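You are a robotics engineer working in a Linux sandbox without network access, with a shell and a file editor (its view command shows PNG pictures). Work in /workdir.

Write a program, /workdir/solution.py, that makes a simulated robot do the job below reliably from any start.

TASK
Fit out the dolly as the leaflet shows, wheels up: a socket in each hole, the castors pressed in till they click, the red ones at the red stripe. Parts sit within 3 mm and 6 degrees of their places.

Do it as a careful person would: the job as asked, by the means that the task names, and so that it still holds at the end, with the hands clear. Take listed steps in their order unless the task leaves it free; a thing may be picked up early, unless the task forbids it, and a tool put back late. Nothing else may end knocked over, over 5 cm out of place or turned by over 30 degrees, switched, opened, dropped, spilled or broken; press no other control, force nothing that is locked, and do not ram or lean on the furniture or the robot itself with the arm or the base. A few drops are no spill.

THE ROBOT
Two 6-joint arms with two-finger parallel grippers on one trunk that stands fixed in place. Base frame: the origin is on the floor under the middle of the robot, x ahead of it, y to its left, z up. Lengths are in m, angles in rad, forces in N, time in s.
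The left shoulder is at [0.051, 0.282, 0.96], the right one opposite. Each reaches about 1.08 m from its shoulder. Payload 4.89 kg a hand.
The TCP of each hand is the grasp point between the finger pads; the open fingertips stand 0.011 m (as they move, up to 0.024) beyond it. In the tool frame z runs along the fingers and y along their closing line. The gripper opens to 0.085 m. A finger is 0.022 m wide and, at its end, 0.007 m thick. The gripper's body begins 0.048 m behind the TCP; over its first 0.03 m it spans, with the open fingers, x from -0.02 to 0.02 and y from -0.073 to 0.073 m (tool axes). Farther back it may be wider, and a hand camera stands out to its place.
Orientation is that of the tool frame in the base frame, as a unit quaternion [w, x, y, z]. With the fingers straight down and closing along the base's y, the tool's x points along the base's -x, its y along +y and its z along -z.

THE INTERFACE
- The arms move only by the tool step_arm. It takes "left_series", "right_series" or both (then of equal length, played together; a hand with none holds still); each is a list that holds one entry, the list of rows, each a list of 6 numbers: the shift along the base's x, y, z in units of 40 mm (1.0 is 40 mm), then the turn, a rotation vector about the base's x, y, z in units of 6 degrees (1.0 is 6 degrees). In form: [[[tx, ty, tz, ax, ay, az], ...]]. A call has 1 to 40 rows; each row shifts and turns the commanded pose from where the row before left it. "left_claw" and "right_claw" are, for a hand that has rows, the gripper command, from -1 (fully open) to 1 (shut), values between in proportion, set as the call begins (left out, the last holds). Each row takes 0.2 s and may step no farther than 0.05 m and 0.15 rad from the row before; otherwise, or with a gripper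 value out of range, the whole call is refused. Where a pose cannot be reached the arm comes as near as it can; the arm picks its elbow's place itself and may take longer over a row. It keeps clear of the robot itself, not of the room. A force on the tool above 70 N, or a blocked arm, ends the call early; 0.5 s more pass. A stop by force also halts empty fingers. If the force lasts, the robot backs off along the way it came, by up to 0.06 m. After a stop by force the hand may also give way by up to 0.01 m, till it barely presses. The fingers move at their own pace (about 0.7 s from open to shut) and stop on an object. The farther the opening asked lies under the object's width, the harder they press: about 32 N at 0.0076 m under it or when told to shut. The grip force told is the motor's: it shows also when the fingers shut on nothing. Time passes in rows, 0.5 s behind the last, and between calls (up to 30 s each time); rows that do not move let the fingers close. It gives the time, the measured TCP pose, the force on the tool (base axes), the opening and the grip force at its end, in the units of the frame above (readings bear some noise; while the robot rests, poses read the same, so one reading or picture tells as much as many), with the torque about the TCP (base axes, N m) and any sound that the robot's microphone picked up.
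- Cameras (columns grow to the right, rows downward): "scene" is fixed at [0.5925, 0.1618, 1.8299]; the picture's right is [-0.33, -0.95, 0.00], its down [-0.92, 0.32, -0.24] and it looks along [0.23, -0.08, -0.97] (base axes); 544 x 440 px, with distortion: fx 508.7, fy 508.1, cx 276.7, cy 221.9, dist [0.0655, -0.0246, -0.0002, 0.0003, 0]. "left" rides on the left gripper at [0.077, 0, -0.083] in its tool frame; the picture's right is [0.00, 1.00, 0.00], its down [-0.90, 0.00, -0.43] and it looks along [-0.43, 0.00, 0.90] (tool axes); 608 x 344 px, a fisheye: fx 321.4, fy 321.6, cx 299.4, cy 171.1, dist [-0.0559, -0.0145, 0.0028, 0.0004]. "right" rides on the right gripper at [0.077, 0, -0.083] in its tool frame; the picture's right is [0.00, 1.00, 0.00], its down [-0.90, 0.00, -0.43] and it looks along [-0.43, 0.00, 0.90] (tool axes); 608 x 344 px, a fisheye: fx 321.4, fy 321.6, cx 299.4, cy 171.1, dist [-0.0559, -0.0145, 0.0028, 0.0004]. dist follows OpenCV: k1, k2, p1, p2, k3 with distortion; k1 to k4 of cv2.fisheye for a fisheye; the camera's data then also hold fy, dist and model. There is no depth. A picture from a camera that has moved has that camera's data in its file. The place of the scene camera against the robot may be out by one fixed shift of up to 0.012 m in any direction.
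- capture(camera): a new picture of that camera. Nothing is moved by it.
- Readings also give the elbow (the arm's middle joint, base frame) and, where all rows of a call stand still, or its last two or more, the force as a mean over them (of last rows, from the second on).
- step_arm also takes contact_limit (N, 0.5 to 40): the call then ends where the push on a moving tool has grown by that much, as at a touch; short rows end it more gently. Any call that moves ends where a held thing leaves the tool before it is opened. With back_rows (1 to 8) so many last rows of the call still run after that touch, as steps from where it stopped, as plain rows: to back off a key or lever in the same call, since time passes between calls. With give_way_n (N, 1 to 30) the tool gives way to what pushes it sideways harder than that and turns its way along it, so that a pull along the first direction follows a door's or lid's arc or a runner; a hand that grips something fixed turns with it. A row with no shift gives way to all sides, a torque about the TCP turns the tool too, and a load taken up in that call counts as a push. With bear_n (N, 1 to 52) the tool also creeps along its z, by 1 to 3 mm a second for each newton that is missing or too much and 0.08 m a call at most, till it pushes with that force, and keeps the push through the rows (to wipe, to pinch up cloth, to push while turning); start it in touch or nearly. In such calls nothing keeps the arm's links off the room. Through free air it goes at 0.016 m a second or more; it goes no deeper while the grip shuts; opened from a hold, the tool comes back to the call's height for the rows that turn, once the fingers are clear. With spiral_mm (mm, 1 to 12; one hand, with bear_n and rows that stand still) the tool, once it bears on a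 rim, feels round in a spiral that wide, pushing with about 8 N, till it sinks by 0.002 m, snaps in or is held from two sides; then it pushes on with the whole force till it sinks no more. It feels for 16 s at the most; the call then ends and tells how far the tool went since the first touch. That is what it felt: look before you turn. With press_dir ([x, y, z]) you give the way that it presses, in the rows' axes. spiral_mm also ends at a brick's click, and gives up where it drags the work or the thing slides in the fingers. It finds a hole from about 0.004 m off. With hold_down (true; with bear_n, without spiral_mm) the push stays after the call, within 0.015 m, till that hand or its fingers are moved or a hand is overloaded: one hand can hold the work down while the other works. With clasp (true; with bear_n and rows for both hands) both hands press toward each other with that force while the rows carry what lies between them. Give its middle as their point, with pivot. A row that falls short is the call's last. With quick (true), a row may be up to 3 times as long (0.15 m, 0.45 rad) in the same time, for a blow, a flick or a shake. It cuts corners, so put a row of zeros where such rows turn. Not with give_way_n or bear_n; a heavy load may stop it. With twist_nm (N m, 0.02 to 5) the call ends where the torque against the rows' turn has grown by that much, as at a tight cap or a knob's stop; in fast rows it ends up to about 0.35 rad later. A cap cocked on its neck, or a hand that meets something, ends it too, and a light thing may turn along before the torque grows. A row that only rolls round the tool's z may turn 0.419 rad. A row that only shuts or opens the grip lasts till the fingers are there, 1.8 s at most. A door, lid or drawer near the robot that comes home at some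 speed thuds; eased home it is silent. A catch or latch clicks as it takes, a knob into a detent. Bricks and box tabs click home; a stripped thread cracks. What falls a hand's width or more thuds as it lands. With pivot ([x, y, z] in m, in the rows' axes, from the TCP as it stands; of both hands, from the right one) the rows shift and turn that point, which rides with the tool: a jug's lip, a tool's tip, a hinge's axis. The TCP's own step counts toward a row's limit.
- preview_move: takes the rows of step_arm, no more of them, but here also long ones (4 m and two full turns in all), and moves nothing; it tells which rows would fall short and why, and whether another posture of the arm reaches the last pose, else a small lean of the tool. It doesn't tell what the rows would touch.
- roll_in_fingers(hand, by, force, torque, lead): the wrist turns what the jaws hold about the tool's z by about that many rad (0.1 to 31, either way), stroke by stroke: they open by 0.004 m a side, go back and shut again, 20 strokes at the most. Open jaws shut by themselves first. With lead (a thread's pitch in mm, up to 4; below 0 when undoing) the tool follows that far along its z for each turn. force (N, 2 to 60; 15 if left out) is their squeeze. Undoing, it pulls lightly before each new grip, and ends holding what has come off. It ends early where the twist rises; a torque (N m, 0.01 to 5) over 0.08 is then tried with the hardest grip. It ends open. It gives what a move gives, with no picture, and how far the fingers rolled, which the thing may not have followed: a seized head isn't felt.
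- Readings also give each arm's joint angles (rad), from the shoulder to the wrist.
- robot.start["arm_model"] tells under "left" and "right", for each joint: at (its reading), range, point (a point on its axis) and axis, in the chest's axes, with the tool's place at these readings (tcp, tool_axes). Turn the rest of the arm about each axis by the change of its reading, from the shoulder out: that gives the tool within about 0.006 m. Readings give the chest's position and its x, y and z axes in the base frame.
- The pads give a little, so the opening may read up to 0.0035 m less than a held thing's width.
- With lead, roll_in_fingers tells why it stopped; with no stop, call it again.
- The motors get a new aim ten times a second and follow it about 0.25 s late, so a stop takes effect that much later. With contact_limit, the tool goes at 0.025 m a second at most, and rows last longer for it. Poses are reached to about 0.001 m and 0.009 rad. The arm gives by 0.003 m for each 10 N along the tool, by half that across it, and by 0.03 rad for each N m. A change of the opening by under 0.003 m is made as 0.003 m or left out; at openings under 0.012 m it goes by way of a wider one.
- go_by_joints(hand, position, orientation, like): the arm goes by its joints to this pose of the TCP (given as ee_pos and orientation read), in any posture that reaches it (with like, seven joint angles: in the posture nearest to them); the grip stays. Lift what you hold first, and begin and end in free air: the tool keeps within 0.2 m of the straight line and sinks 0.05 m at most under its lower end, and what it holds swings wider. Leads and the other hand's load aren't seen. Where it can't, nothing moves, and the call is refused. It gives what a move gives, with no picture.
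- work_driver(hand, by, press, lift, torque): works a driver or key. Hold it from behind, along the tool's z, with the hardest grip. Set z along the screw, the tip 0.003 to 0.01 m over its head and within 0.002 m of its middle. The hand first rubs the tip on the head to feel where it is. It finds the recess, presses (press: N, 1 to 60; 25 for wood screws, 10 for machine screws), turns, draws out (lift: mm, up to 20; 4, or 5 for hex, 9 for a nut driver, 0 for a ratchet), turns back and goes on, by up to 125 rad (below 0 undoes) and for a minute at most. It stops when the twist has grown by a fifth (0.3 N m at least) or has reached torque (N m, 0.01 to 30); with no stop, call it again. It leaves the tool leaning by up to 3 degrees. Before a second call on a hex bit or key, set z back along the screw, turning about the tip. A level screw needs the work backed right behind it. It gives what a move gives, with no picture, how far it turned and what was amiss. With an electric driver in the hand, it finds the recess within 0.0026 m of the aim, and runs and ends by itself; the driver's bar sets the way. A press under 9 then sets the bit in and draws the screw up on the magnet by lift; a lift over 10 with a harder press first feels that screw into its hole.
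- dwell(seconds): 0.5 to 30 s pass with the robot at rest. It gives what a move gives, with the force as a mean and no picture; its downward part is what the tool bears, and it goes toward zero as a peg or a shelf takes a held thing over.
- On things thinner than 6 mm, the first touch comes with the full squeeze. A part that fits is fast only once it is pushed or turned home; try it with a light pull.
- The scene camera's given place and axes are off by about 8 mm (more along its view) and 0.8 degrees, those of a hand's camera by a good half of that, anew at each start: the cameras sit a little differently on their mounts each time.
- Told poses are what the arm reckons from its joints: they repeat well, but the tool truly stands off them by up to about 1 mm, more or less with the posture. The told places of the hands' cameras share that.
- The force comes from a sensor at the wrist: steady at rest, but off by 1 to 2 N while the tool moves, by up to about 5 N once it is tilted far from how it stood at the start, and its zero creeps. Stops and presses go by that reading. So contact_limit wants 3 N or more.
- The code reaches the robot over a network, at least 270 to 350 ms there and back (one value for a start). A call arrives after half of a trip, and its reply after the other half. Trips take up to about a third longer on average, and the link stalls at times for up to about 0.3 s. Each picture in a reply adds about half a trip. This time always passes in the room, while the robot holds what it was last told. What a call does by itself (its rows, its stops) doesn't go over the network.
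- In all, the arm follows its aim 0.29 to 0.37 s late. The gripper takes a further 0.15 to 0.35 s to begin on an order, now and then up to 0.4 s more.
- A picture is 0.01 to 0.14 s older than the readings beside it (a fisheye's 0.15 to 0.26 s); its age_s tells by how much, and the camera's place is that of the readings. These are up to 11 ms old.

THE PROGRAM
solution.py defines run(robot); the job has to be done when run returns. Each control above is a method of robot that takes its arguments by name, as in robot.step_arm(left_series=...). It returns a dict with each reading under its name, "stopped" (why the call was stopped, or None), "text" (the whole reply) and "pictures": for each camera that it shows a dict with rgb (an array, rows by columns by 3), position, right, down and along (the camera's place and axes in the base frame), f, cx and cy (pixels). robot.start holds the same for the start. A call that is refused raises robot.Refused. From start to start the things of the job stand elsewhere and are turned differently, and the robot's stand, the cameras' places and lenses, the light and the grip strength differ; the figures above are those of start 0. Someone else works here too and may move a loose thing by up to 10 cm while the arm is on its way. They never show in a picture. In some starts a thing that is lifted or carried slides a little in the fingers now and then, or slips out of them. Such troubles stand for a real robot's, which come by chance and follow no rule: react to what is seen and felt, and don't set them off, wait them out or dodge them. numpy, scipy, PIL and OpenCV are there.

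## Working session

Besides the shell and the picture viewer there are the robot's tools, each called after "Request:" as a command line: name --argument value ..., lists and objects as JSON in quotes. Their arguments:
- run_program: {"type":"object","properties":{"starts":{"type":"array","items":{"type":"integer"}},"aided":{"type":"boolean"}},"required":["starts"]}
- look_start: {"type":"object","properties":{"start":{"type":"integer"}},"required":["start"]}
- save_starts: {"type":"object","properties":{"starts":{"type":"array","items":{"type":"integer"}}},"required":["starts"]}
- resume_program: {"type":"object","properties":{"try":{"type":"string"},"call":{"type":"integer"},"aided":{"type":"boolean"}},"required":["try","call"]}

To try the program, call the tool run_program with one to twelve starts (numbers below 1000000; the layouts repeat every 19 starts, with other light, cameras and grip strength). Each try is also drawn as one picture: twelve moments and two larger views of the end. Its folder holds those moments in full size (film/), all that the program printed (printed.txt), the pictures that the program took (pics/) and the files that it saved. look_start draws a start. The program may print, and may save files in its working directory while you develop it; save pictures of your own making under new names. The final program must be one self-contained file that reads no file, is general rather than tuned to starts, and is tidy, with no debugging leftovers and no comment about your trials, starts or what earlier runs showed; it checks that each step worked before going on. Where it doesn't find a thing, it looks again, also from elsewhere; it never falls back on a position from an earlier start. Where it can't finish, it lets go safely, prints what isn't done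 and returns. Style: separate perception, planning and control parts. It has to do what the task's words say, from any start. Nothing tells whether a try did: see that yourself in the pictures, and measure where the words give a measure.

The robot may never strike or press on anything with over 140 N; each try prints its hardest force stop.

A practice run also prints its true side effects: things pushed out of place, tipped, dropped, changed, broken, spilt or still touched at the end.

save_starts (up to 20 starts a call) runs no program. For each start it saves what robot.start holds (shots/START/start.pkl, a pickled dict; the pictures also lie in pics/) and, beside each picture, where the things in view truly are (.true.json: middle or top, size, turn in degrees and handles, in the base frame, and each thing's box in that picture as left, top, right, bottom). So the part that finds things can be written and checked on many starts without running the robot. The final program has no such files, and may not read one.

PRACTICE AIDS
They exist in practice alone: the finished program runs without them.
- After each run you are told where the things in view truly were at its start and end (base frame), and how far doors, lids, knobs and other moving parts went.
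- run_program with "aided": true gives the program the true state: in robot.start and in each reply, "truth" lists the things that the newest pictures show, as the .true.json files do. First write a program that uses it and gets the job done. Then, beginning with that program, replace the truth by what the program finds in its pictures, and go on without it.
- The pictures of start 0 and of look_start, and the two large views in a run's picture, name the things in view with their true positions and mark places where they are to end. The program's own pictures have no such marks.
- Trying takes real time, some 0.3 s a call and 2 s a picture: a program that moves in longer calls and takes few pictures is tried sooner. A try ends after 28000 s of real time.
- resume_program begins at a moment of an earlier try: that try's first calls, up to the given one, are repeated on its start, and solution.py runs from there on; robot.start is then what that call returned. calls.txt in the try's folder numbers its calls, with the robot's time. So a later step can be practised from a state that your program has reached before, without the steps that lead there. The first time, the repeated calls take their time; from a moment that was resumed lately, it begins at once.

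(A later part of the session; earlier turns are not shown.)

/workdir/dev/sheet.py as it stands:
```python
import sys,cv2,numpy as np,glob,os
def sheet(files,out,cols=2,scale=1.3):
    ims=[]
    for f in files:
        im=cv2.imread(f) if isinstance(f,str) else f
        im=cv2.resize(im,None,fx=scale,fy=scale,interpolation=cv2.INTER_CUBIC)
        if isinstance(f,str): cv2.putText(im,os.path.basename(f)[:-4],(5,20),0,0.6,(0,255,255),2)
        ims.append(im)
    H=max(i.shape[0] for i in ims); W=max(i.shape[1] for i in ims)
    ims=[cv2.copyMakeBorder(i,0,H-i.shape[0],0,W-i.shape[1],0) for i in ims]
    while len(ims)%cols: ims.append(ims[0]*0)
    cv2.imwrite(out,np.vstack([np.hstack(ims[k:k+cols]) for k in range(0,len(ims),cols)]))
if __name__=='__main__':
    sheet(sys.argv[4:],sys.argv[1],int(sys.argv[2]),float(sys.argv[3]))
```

View /workdir/v/a.png

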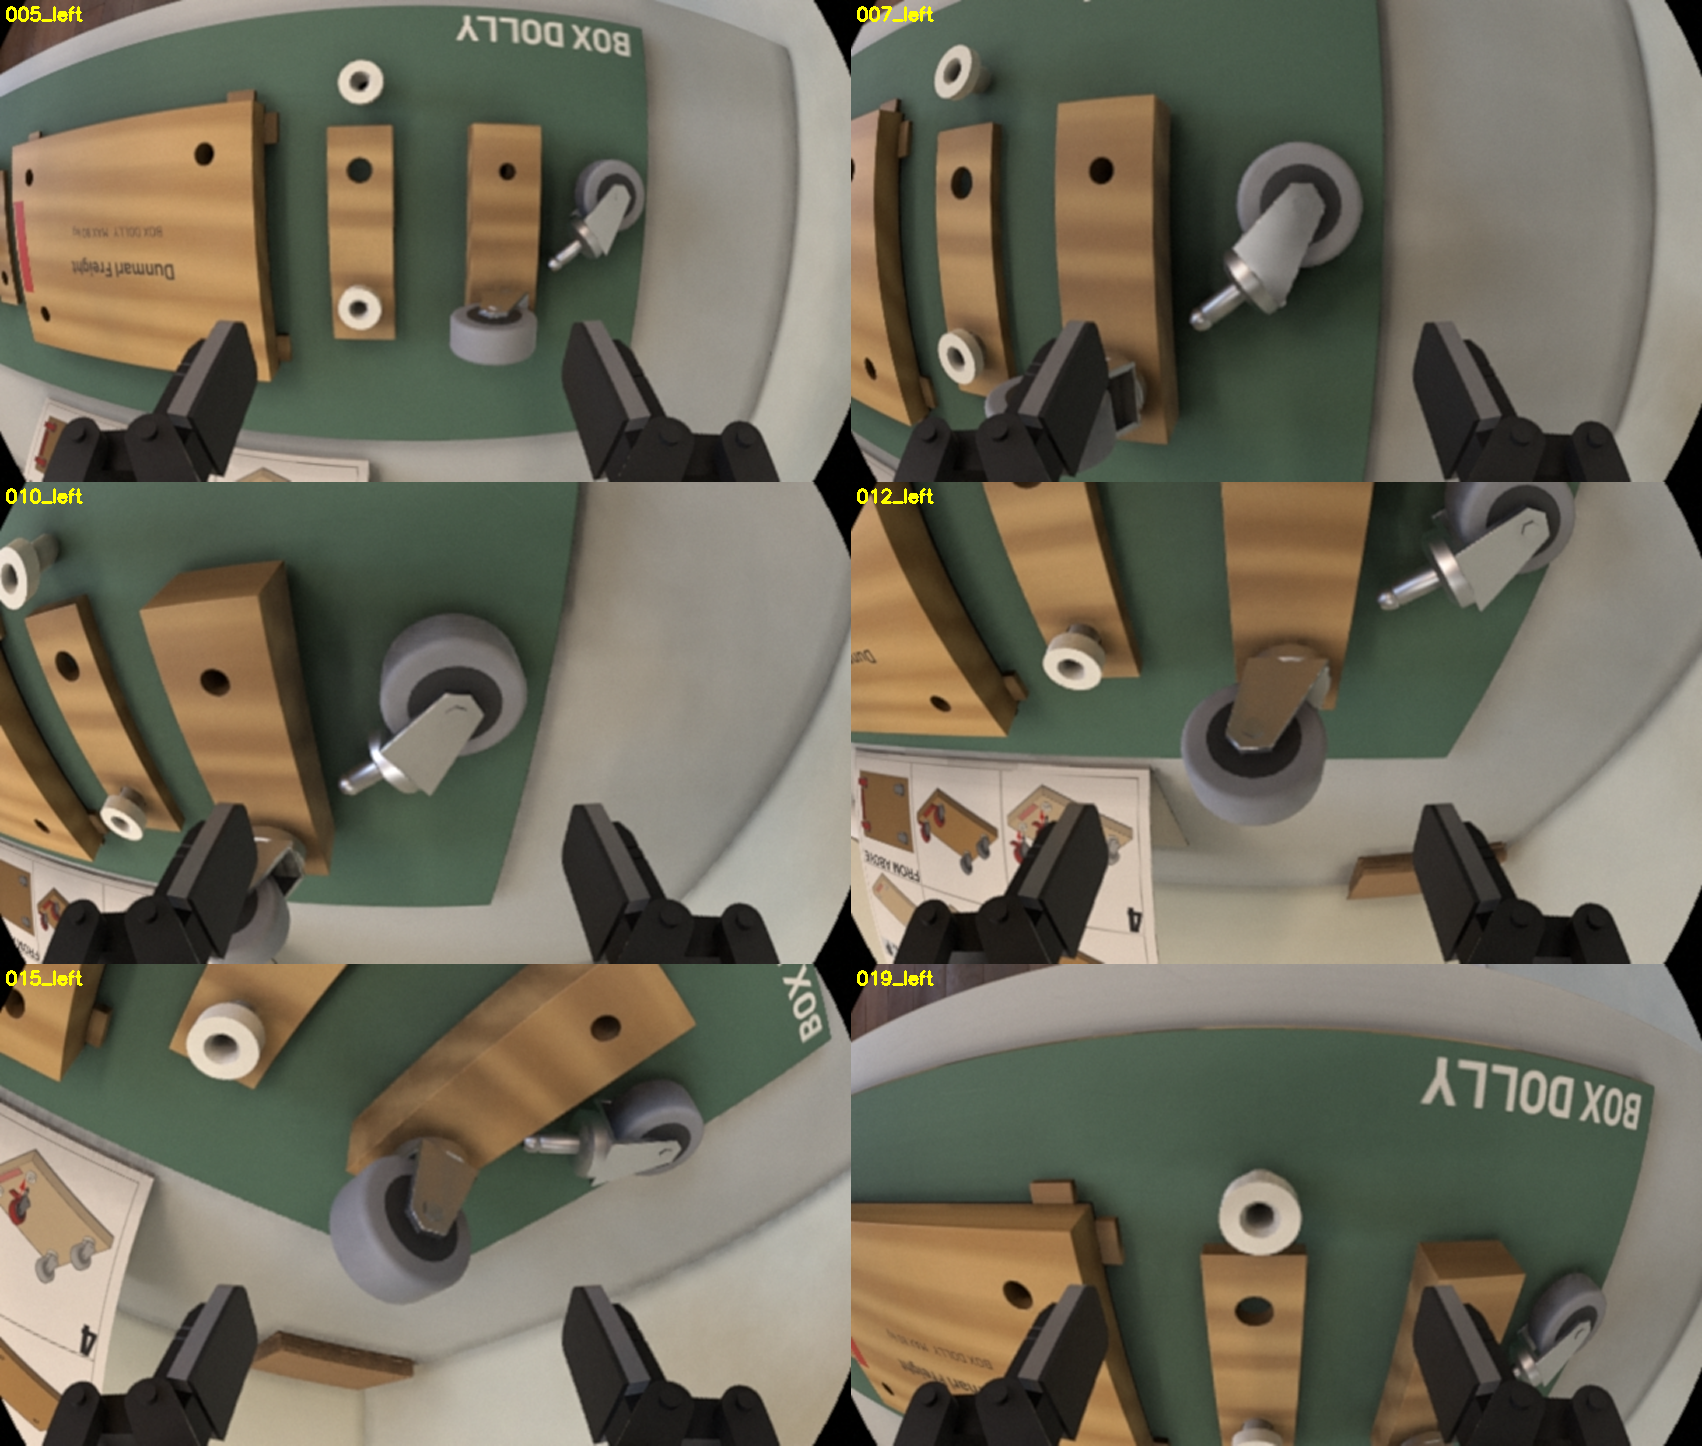

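View /workdir/v/b.png

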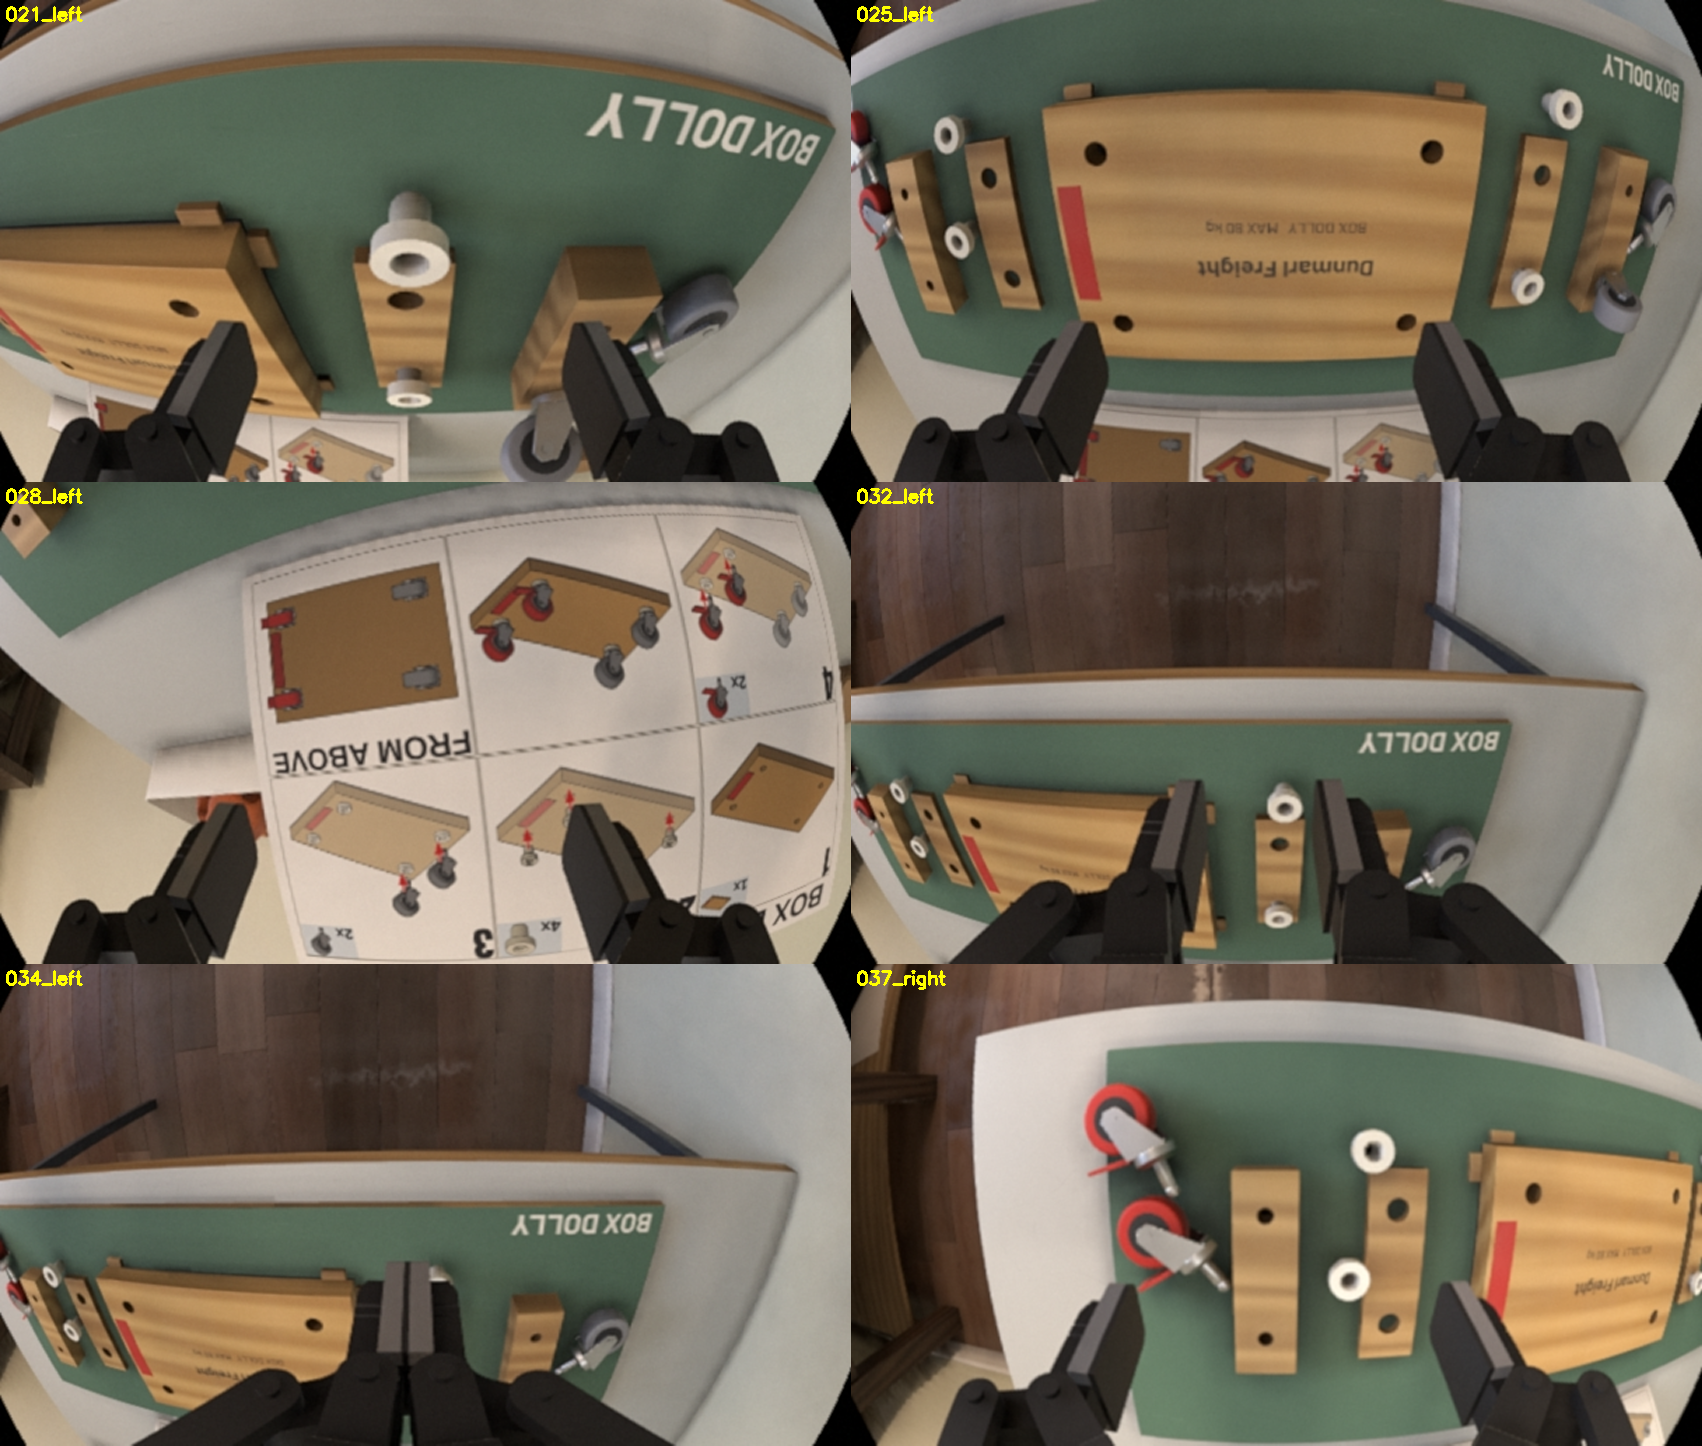

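View /workdir/v/c.png

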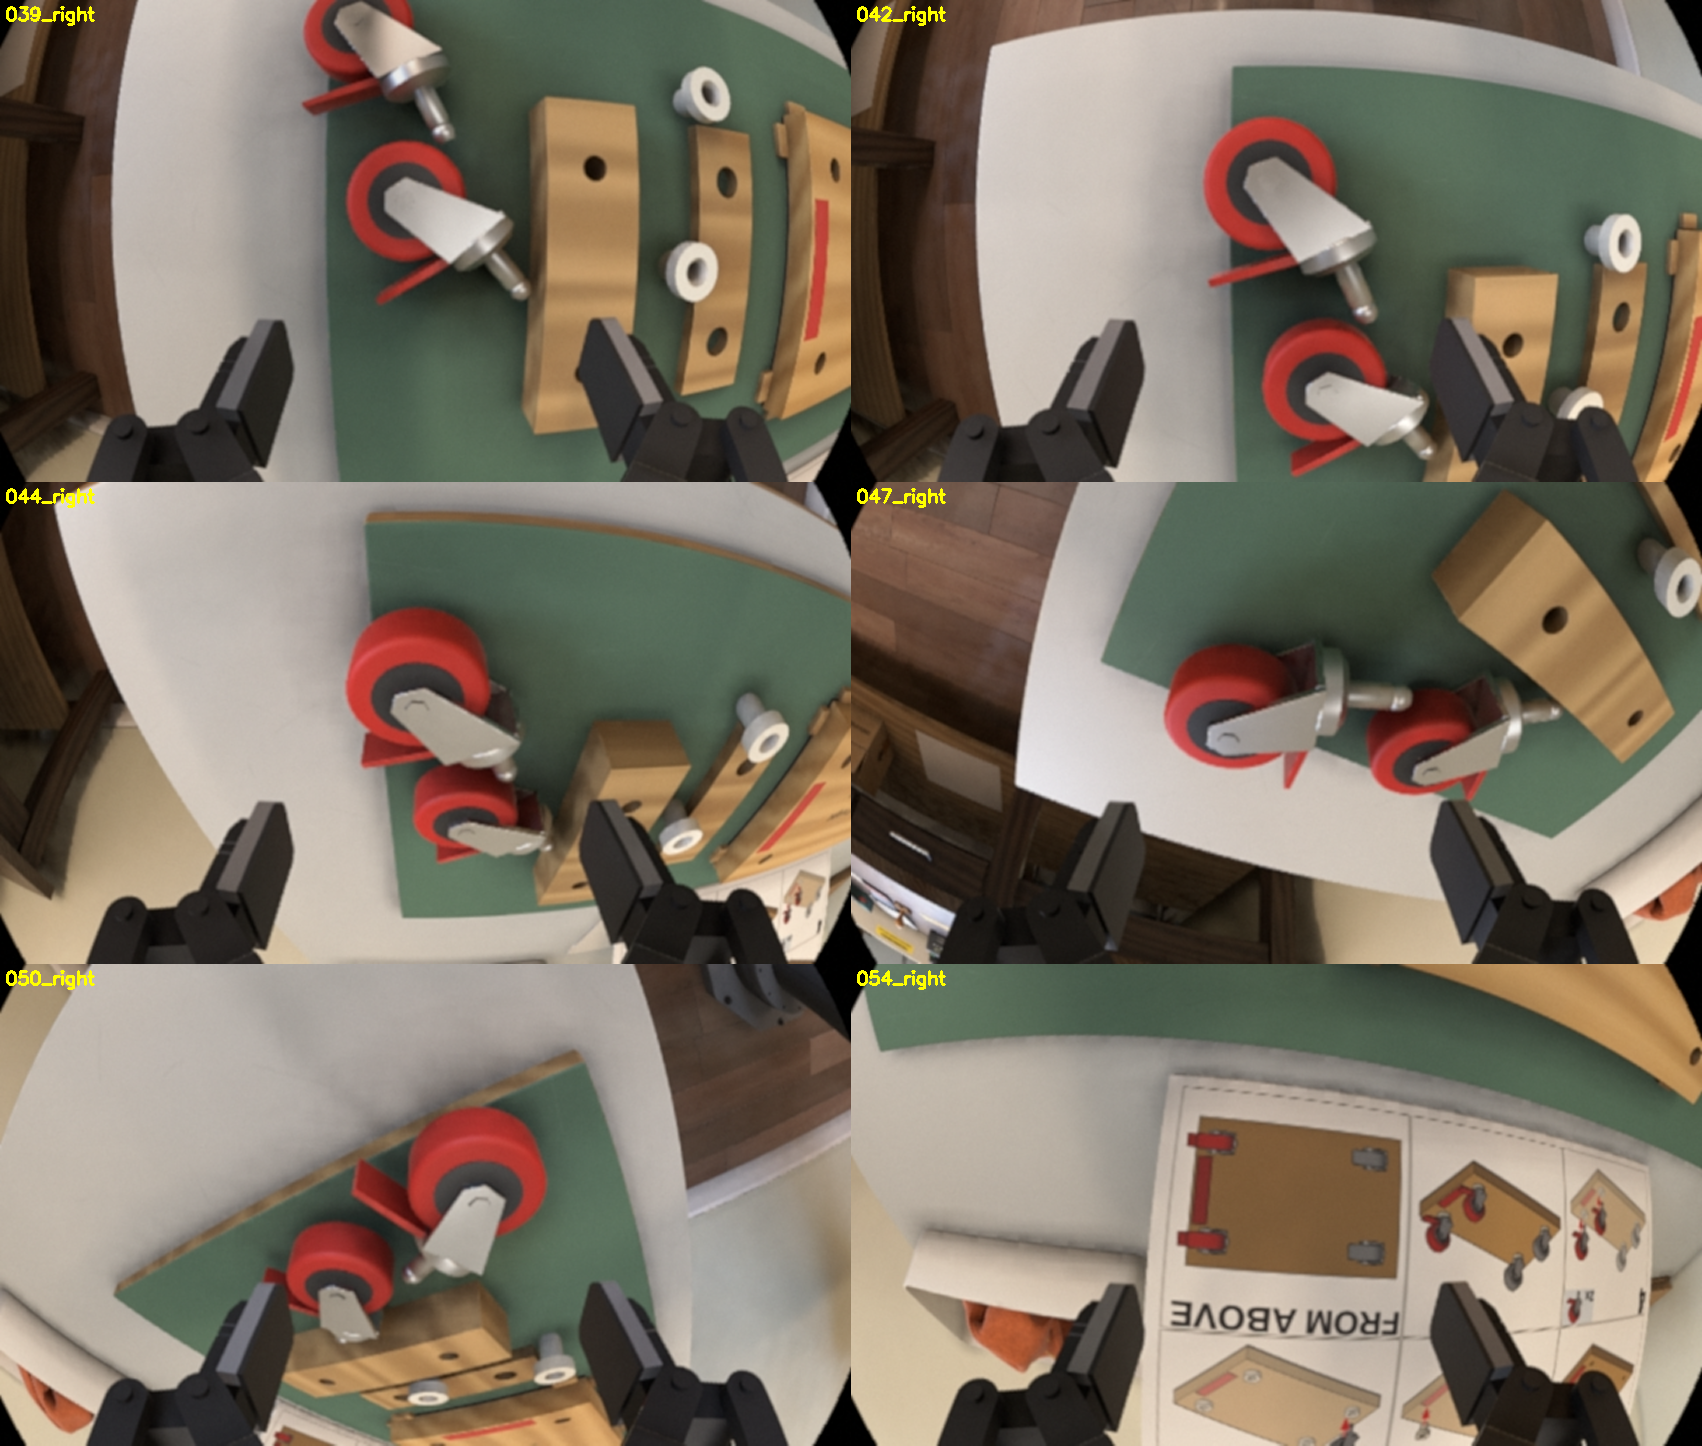

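```bash
cd /workdir; cat > dev/cam0.py <<'EOF'
import numpy as np, cv2, pickle
def proj(p,X):
    R=np.array([p['right'],p['down'],p['along']]); c=(X-p['position'])@R.T
    d=np.array(p['dist'])
    if p['model']=='fisheye':
        r=np.hypot(c[...,0],c[...,1])+1e-12; th=np.arctan2(r,c[...,2]); t2=th*th
        s=th*(1+t2*(d[0]+t2*(d[1]+t2*(d[2]+t2*d[3]))))/r
        x,y=c[...,0]*s,c[...,1]*s
    else:
        x,y=c[...,0]/c[...,2],c[...,1]/c[...,2]; r2=x*x+y*y; k=1+r2*(d[0]+r2*(d[1]+r2*d[4]))
        x,y=x*k+2*d[2]*x*y+d[3]*(r2+2*x*x),y*k+d[2]*(r2+2*y*y)+2*d[3]*x*y
    return np.stack([p['f']*x+p['cx'],p['fy']*y+p['cy']],-1)
def rect(p,z,x0,x1,y0,y1,res,grid=0.05):
    xs=np.arange(x1,x0,-res); ys=np.arange(y1,y0,-res)
    X=np.stack(np.broadcast_arrays(xs[:,None],ys[None,:],z),-1)
    uv=proj(p,X).astype(np.float32)
    im=cv2.remap(p['rgb'][:,:,::-1],uv[...,0],uv[...,1],cv2.INTER_CUBIC).copy()
    if grid:
        for x in np.arange(np.ceil(x0/grid)*grid,x1,grid):
            r=int(round((x1-x)/res)); im[min(r,len(im)-1),::4]=(255,255,0); cv2.putText(im,'%.2f'%x,(0,r),0,0.4,(255,255,0),1)
        for y in np.arange(np.ceil(y0/grid)*grid,y1,grid):
            c=int(round((y1-y)/res)); im[::4,min(c,im.shape[1]-1)]=(255,255,0); cv2.putText(im,'%.2f'%y,(c,10),0,0.4,(255,255,0),1)
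    return im
EOF
python3 -c "
import sys; sys.path.insert(0,'dev')
from cam0 import *
s=pickle.load(open('shots/1/start.pkl','rb'))
cv2.imwrite('v/a.png',rect(s['pictures']['scene'],0.74,0.55,1.5,-0.85,0.85,0.001,0.1))
s=pickle.load(open('shots/14/start.pkl','rb'))
cv2.imwrite('v/b.png',rect(s['pictures']['scene'],0.78,0.6,1.0,-0.4,0.5,0.0005,0.05))
for i in [0,1,2,3,17]:
    s=pickle.load(open(f'shots/{i}/start.pkl','rb'))
    for c,p in s['pictures'].items(): print(i,c,p['f'],p['fy'],p['cx'],p['cy'],p['dist'])
"
```

```text
0 scene 508.7 508.1 276.7 221.9 [ 0.0655 -0.0246 -0.0002  0.0003  0.    ]
0 right 321.4 321.6 299.4 171.1 [-0.0559 -0.0145  0.0028  0.0004]
0 left 321.4 321.6 299.4 171.1 [-0.0559 -0.0145  0.0028  0.0004]
1 scene 426.8 426.3 276.7 221.9 [ 0.0655 -0.0246 -0.0002  0.0003  0.    ]
1 right 321.4 321.6 299.4 171.1 [-0.0559 -0.0145  0.0028  0.0004]
1 left 321.4 321.6 299.4 171.1 [-0.0559 -0.0145  0.0028  0.0004]
2 scene 469.8 469.3 276.7 221.9 [ 0.0655 -0.0246 -0.0002  0.0003  0.    ]
2 right 321.4 321.6 299.4 171.1 [-0.0559 -0.0145  0.0028  0.0004]
2 left 321.4 321.6 299.4 171.1 [-0.0559 -0.0145  0.0028  0.0004]
3 scene 401.1 400.6 276.7 221.9 [ 0.0655 -0.0246 -0.0002  0.0003  0.    ]
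3 right 321.4 321.6 299.4 171.1 [-0.0559 -0.0145  0.0028  0.0004]
3 left 321.4 321.6 299.4 171.1 [-0.0559 -0.0145  0.0028  0.0004]
17 scene 590.0 589.3 276.7 221.9 [ 0.0655 -0.0246 -0.0002  0.0003  0.    ]
17 right 321.4 321.6 299.4 171.1 [-0.0559 -0.0145  0.0028  0.0004]
17 left 321.4 321.6 299.4 171.1 [-0.0559 -0.0145  0.0028  0.0004]
```

View /workdir/v/a.png

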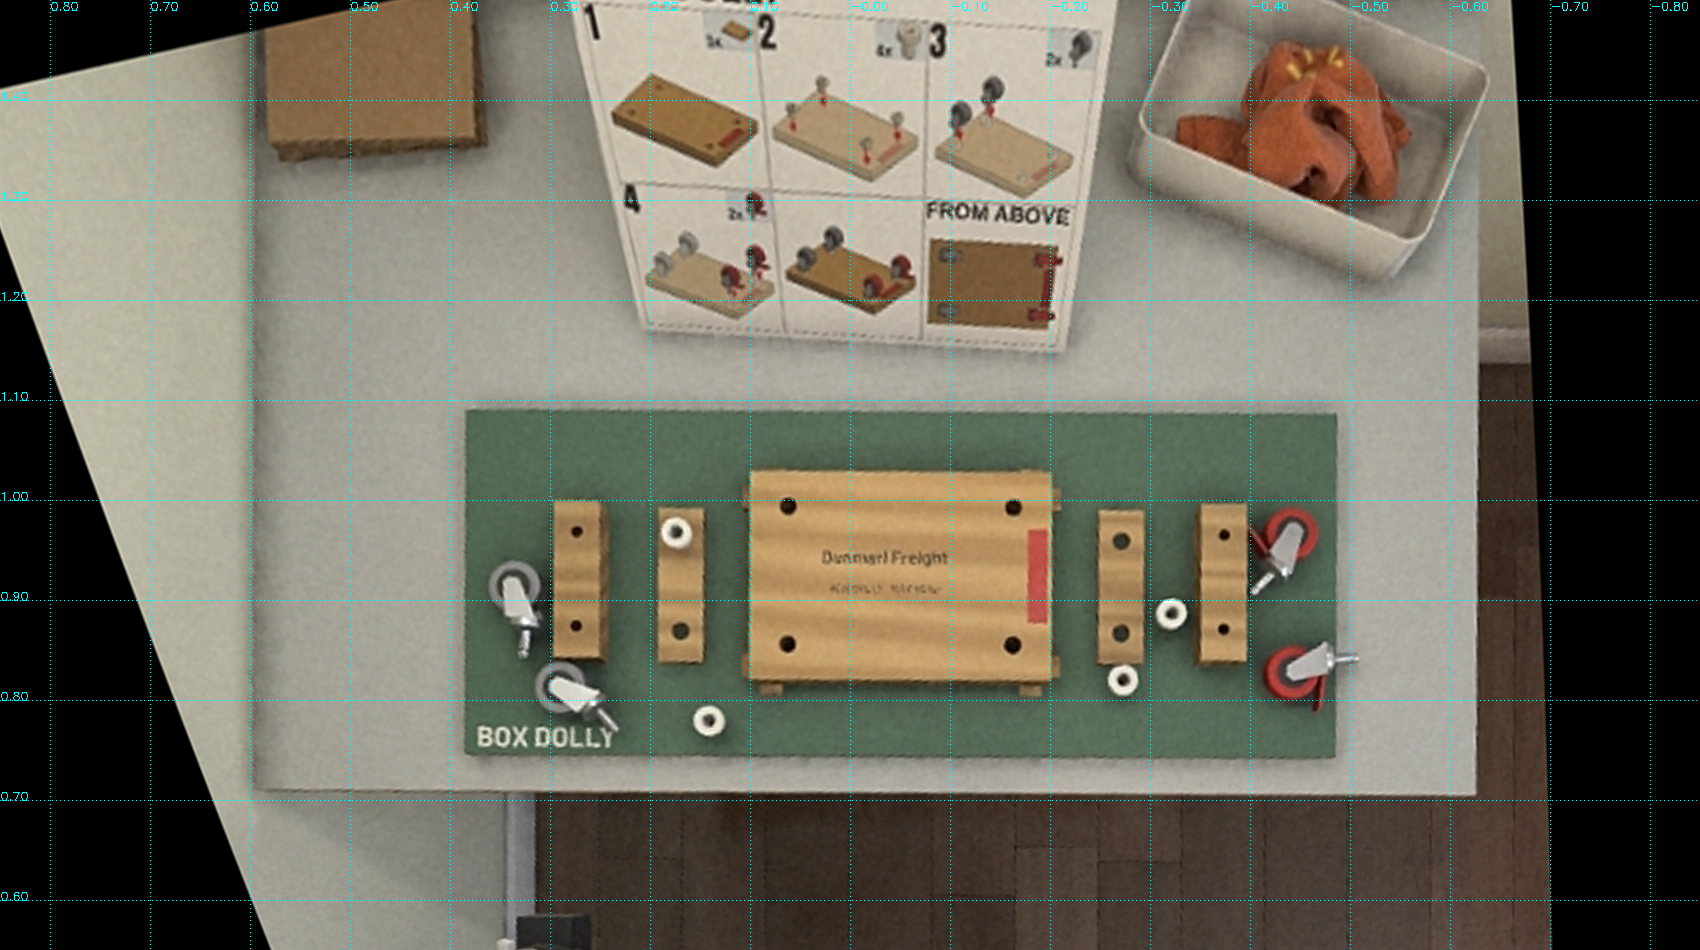

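View /workdir/v/b.png

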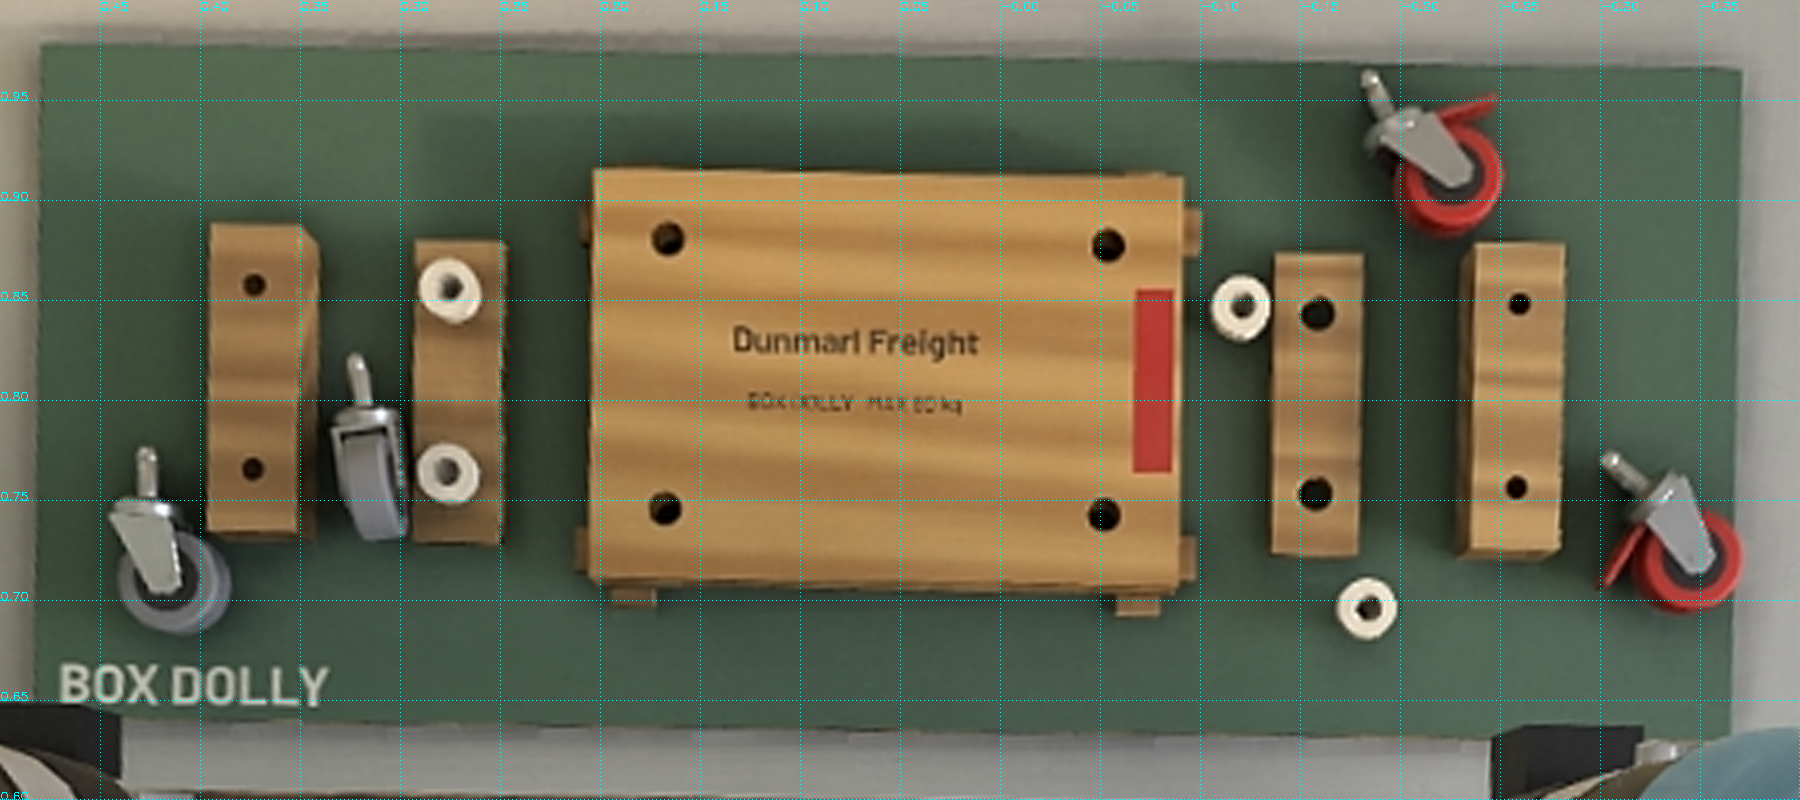

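Request:
save_starts --starts '[19,20,21,34,36,55,1000,54321,999983]'

```text
shots/19: start.pkl, pics/000_scene.true.json, pics/000_right.true.json, pics/000_left.true.json
shots/20: start.pkl, pics/000_scene.true.json, pics/000_right.true.json, pics/000_left.true.json
shots/21: start.pkl, pics/000_scene.true.json, pics/000_right.true.json, pics/000_left.true.json
shots/34: start.pkl, pics/000_scene.true.json, pics/000_right.true.json, pics/000_left.true.json
shots/36: start.pkl, pics/000_scene.true.json, pics/000_right.true.json, pics/000_left.true.json
shots/55: start.pkl, pics/000_scene.true.json, pics/000_right.true.json, pics/000_left.true.json
shots/1000: start.pkl, pics/000_scene.true.json, pics/000_right.true.json, pics/000_left.true.json
shots/54321: start.pkl, pics/000_scene.true.json, pics/000_right.true.json, pics/000_left.true.json
shots/999983: start.pkl, pics/000_scene.true.json, pics/000_right.true.json, pics/000_left.true.json
```

```bash
cd /workdir; python3 -c "
import pickle,json,numpy as np,cv2,sys
sys.path.insert(0,'dev')
from sheet import sheet
for i in [19,20,21,34,36,55,1000,54321,999983]:
    s=pickle.load(open(f'shots/{i}/start.pkl','rb'))
    print('==',i,i%19,'L',s['left_ee_pos'],'R',s['right_ee_pos'],'cam',s['pictures']['scene']['position'],s['pictures']['scene']['f'],s['pictures']['left']['f'])
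    print([ (t['centre'],t['yaw'],t['tilt']) for t in json.load(open(f'shots/{i}/pics/000_scene.true.json'))['things']])
sheet([f'shots/{i}/pics/000_scene.png' for i in [19,20,21,34,36,55,1000,54321,999983]],'v/a.png',3,1.0)
sheet([f'shots/{i}/pics/000_{c}.png' for i in [1,2,3,4,7,13,14,17,21] for c in ['left','right']],'v/b.png',3,0.95)
"
```

```text
== 19 0 L [0.5285, 0.3168, 1.0802] R [0.5726, -0.2179, 1.0385] cam [ 0.6001 -0.6508  1.437 ] 401.0 321.4
[([0.895, 0.315, 0.767], -90.0, 0), ([0.748, 0.318, 0.767], -165.0, 0), ([0.851, -0.152, 0.767], 50.0, 0), ([0.762, -0.139, 0.767], 12.0, 0), ([0.895, 0.399, 0.801], -90.0, 0), ([0.834, 0.474, 0.768], -142.0, 91), ([0.838, -0.28, 0.767], -49.0, 91), ([0.76, -0.308, 0.767], -65.0, 91)]
== 20 1 L [0.571, 0.1918, 1.0281] R [0.3699, -0.6371, 1.0259] cam [ 0.4111 -0.2195  1.9434] 590.0 321.4
[([0.945, 0.165, 0.767], -90.0, 0), ([0.765, 0.133, 0.767], -10.0, 0), ([0.87, -0.31, 0.767], -26.0, 0), ([0.806, -0.264, 0.767], 113.0, 0), ([0.873, 0.321, 0.768], 84.0, 91), ([0.783, 0.262, 0.768], 131.0, 91), ([0.937, -0.41, 0.767], 45.0, 91), ([0.812, -0.45, 0.767], -178.0, 91)]
== 21 2 L [0.6778, 0.3795, 1.0842] R [0.6157, -0.1893, 1.0022] cam [0.624  0.0268 1.7956] 492.0 321.4
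[([0.895, 0.265, 0.767], -90.0, 0), ([0.805, 0.265, 0.767], -90.0, 0), ([0.859, -0.213, 0.767], -82.0, 0), ([0.748, -0.24, 0.767], -150.0, 0), ([0.895, 0.349, 0.801], -90.0, 0), ([0.764, 0.411, 0.774], -145.0, 107), ([0.951, -0.298, 0.767], -46.0, 91), ([0.842, -0.337, 0.767], -95.0, 91), ([0.855, 0.05, 0.766], -90.0, 0), ([0.855, 0.05, 0.761], -90.0, 0)]
== 34 15 L [0.6659, 0.3552, 1.093] R [0.5323, -0.1748, 1.0976] cam [ 0.5727 -0.485   1.5566] 442.4 321.4
[([0.865, 0.179, 0.767], 39.0, 0), ([0.717, 0.205, 0.767], 20.0, 0), ([0.95, -0.173, 0.767], -179.0, 0), ([0.763, -0.185, 0.763], -179.0, 72), ([0.895, 0.299, 0.801], -90.0, 0), ([0.816, 0.373, 0.768], 115.0, 91), ([0.969, -0.273, 0.767], 2.0, 91), ([0.764, -0.246, 0.778], 4.0, 100)]
== 36 17 L [0.6, 0.3109, 1.0717] R [0.5497, -0.1086, 1.0623] cam [0.552  0.0373 1.7509] 510.1 321.4
[([0.845, 0.365, 0.767], -90.0, 0), ([0.745, 0.331, 0.767], 33.0, 0), ([0.814, -0.098, 0.767], -172.0, 0), ([0.714, -0.078, 0.767], 83.0, 0), ([0.845, 0.449, 0.801], -90.0, 0), ([0.699, 0.432, 0.768], 20.0, 91), ([0.907, -0.18, 0.767], 98.0, 91), ([0.726, -0.217, 0.767], 80.0, 91), ([0.805, 0.15, 0.766], -90.0, 0), ([0.805, 0.15, 0.761], -90.0, 0)]
== 55 17 L [0.6604, 0.3397, 1.1029] R [0.5864, -0.1943, 1.0122] cam [0.5498 0.0025 1.7469] 438.3 321.4
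[([0.845, 0.365, 0.767], -90.0, 0), ([0.745, 0.331, 0.767], 33.0, 0), ([0.814, -0.098, 0.767], -172.0, 0), ([0.714, -0.078, 0.767], 83.0, 0), ([0.845, 0.449, 0.801], -90.0, 0), ([0.699, 0.432, 0.768], 20.0, 91), ([0.907, -0.18, 0.767], 98.0, 91), ([0.726, -0.217, 0.767], 80.0, 91), ([0.805, 0.15, 0.766], -90.0, 0), ([0.805, 0.15, 0.761], -90.0, 0)]
== 1000 12 L [0.539, 0.1549, 1.0072] R [0.6147, -0.3185, 1.0045] cam [ 0.6292 -0.0616  1.7808] 484.2 321.4
[([0.845, 0.165, 0.767], -90.0, 0), ([0.663, 0.116, 0.767], -58.0, 0), ([0.936, -0.281, 0.767], -77.0, 0), ([0.738, -0.227, 0.767], 142.0, 0), ([0.845, 0.249, 0.801], -90.0, 0), ([0.736, 0.2, 0.771], -101.0, 97), ([0.905, -0.353, 0.767], 135.0, 91), ([0.805, -0.432, 0.767], 144.0, 91), ([0.805, -0.05, 0.766], -90.0, 0), ([0.805, -0.05, 0.761], -90.0, 0)]
== 54321 0 L [0.5663, 0.3555, 1.0303] R [0.5443, -0.1327, 1.1067] cam [0.4842 0.2754 1.7704] 519.4 321.4
[([0.895, 0.315, 0.767], -90.0, 0), ([0.748, 0.318, 0.767], -165.0, 0), ([0.851, -0.152, 0.767], 50.0, 0), ([0.762, -0.139, 0.767], 12.0, 0), ([0.895, 0.399, 0.801], -90.0, 0), ([0.834, 0.474, 0.768], -142.0, 91), ([0.838, -0.28, 0.767], -49.0, 91), ([0.76, -0.308, 0.767], -65.0, 91)]
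== 999983 13 L [0.5025, 0.2485, 1.0754] R [0.5967, -0.2506, 1.0129] cam [ 0.6231 -0.0863  1.8212] 457.1 321.4
[([0.818, 0.233, 0.767], -142.0, 0), ([0.699, 0.232, 0.767], -54.0, 0), ([0.79, -0.212, 0.767], 5.0, 0), ([0.705, -0.215, 0.767], -95.0, 0), ([0.845, 0.349, 0.801], -90.0, 0), ([0.696, 0.409, 0.768], 139.0, 91), ([0.894, -0.337, 0.767], 102.0, 91), ([0.725, -0.349, 0.767], -129.0, 91), ([0.805, 0.05, 0.766], -90.0, 0)]
```

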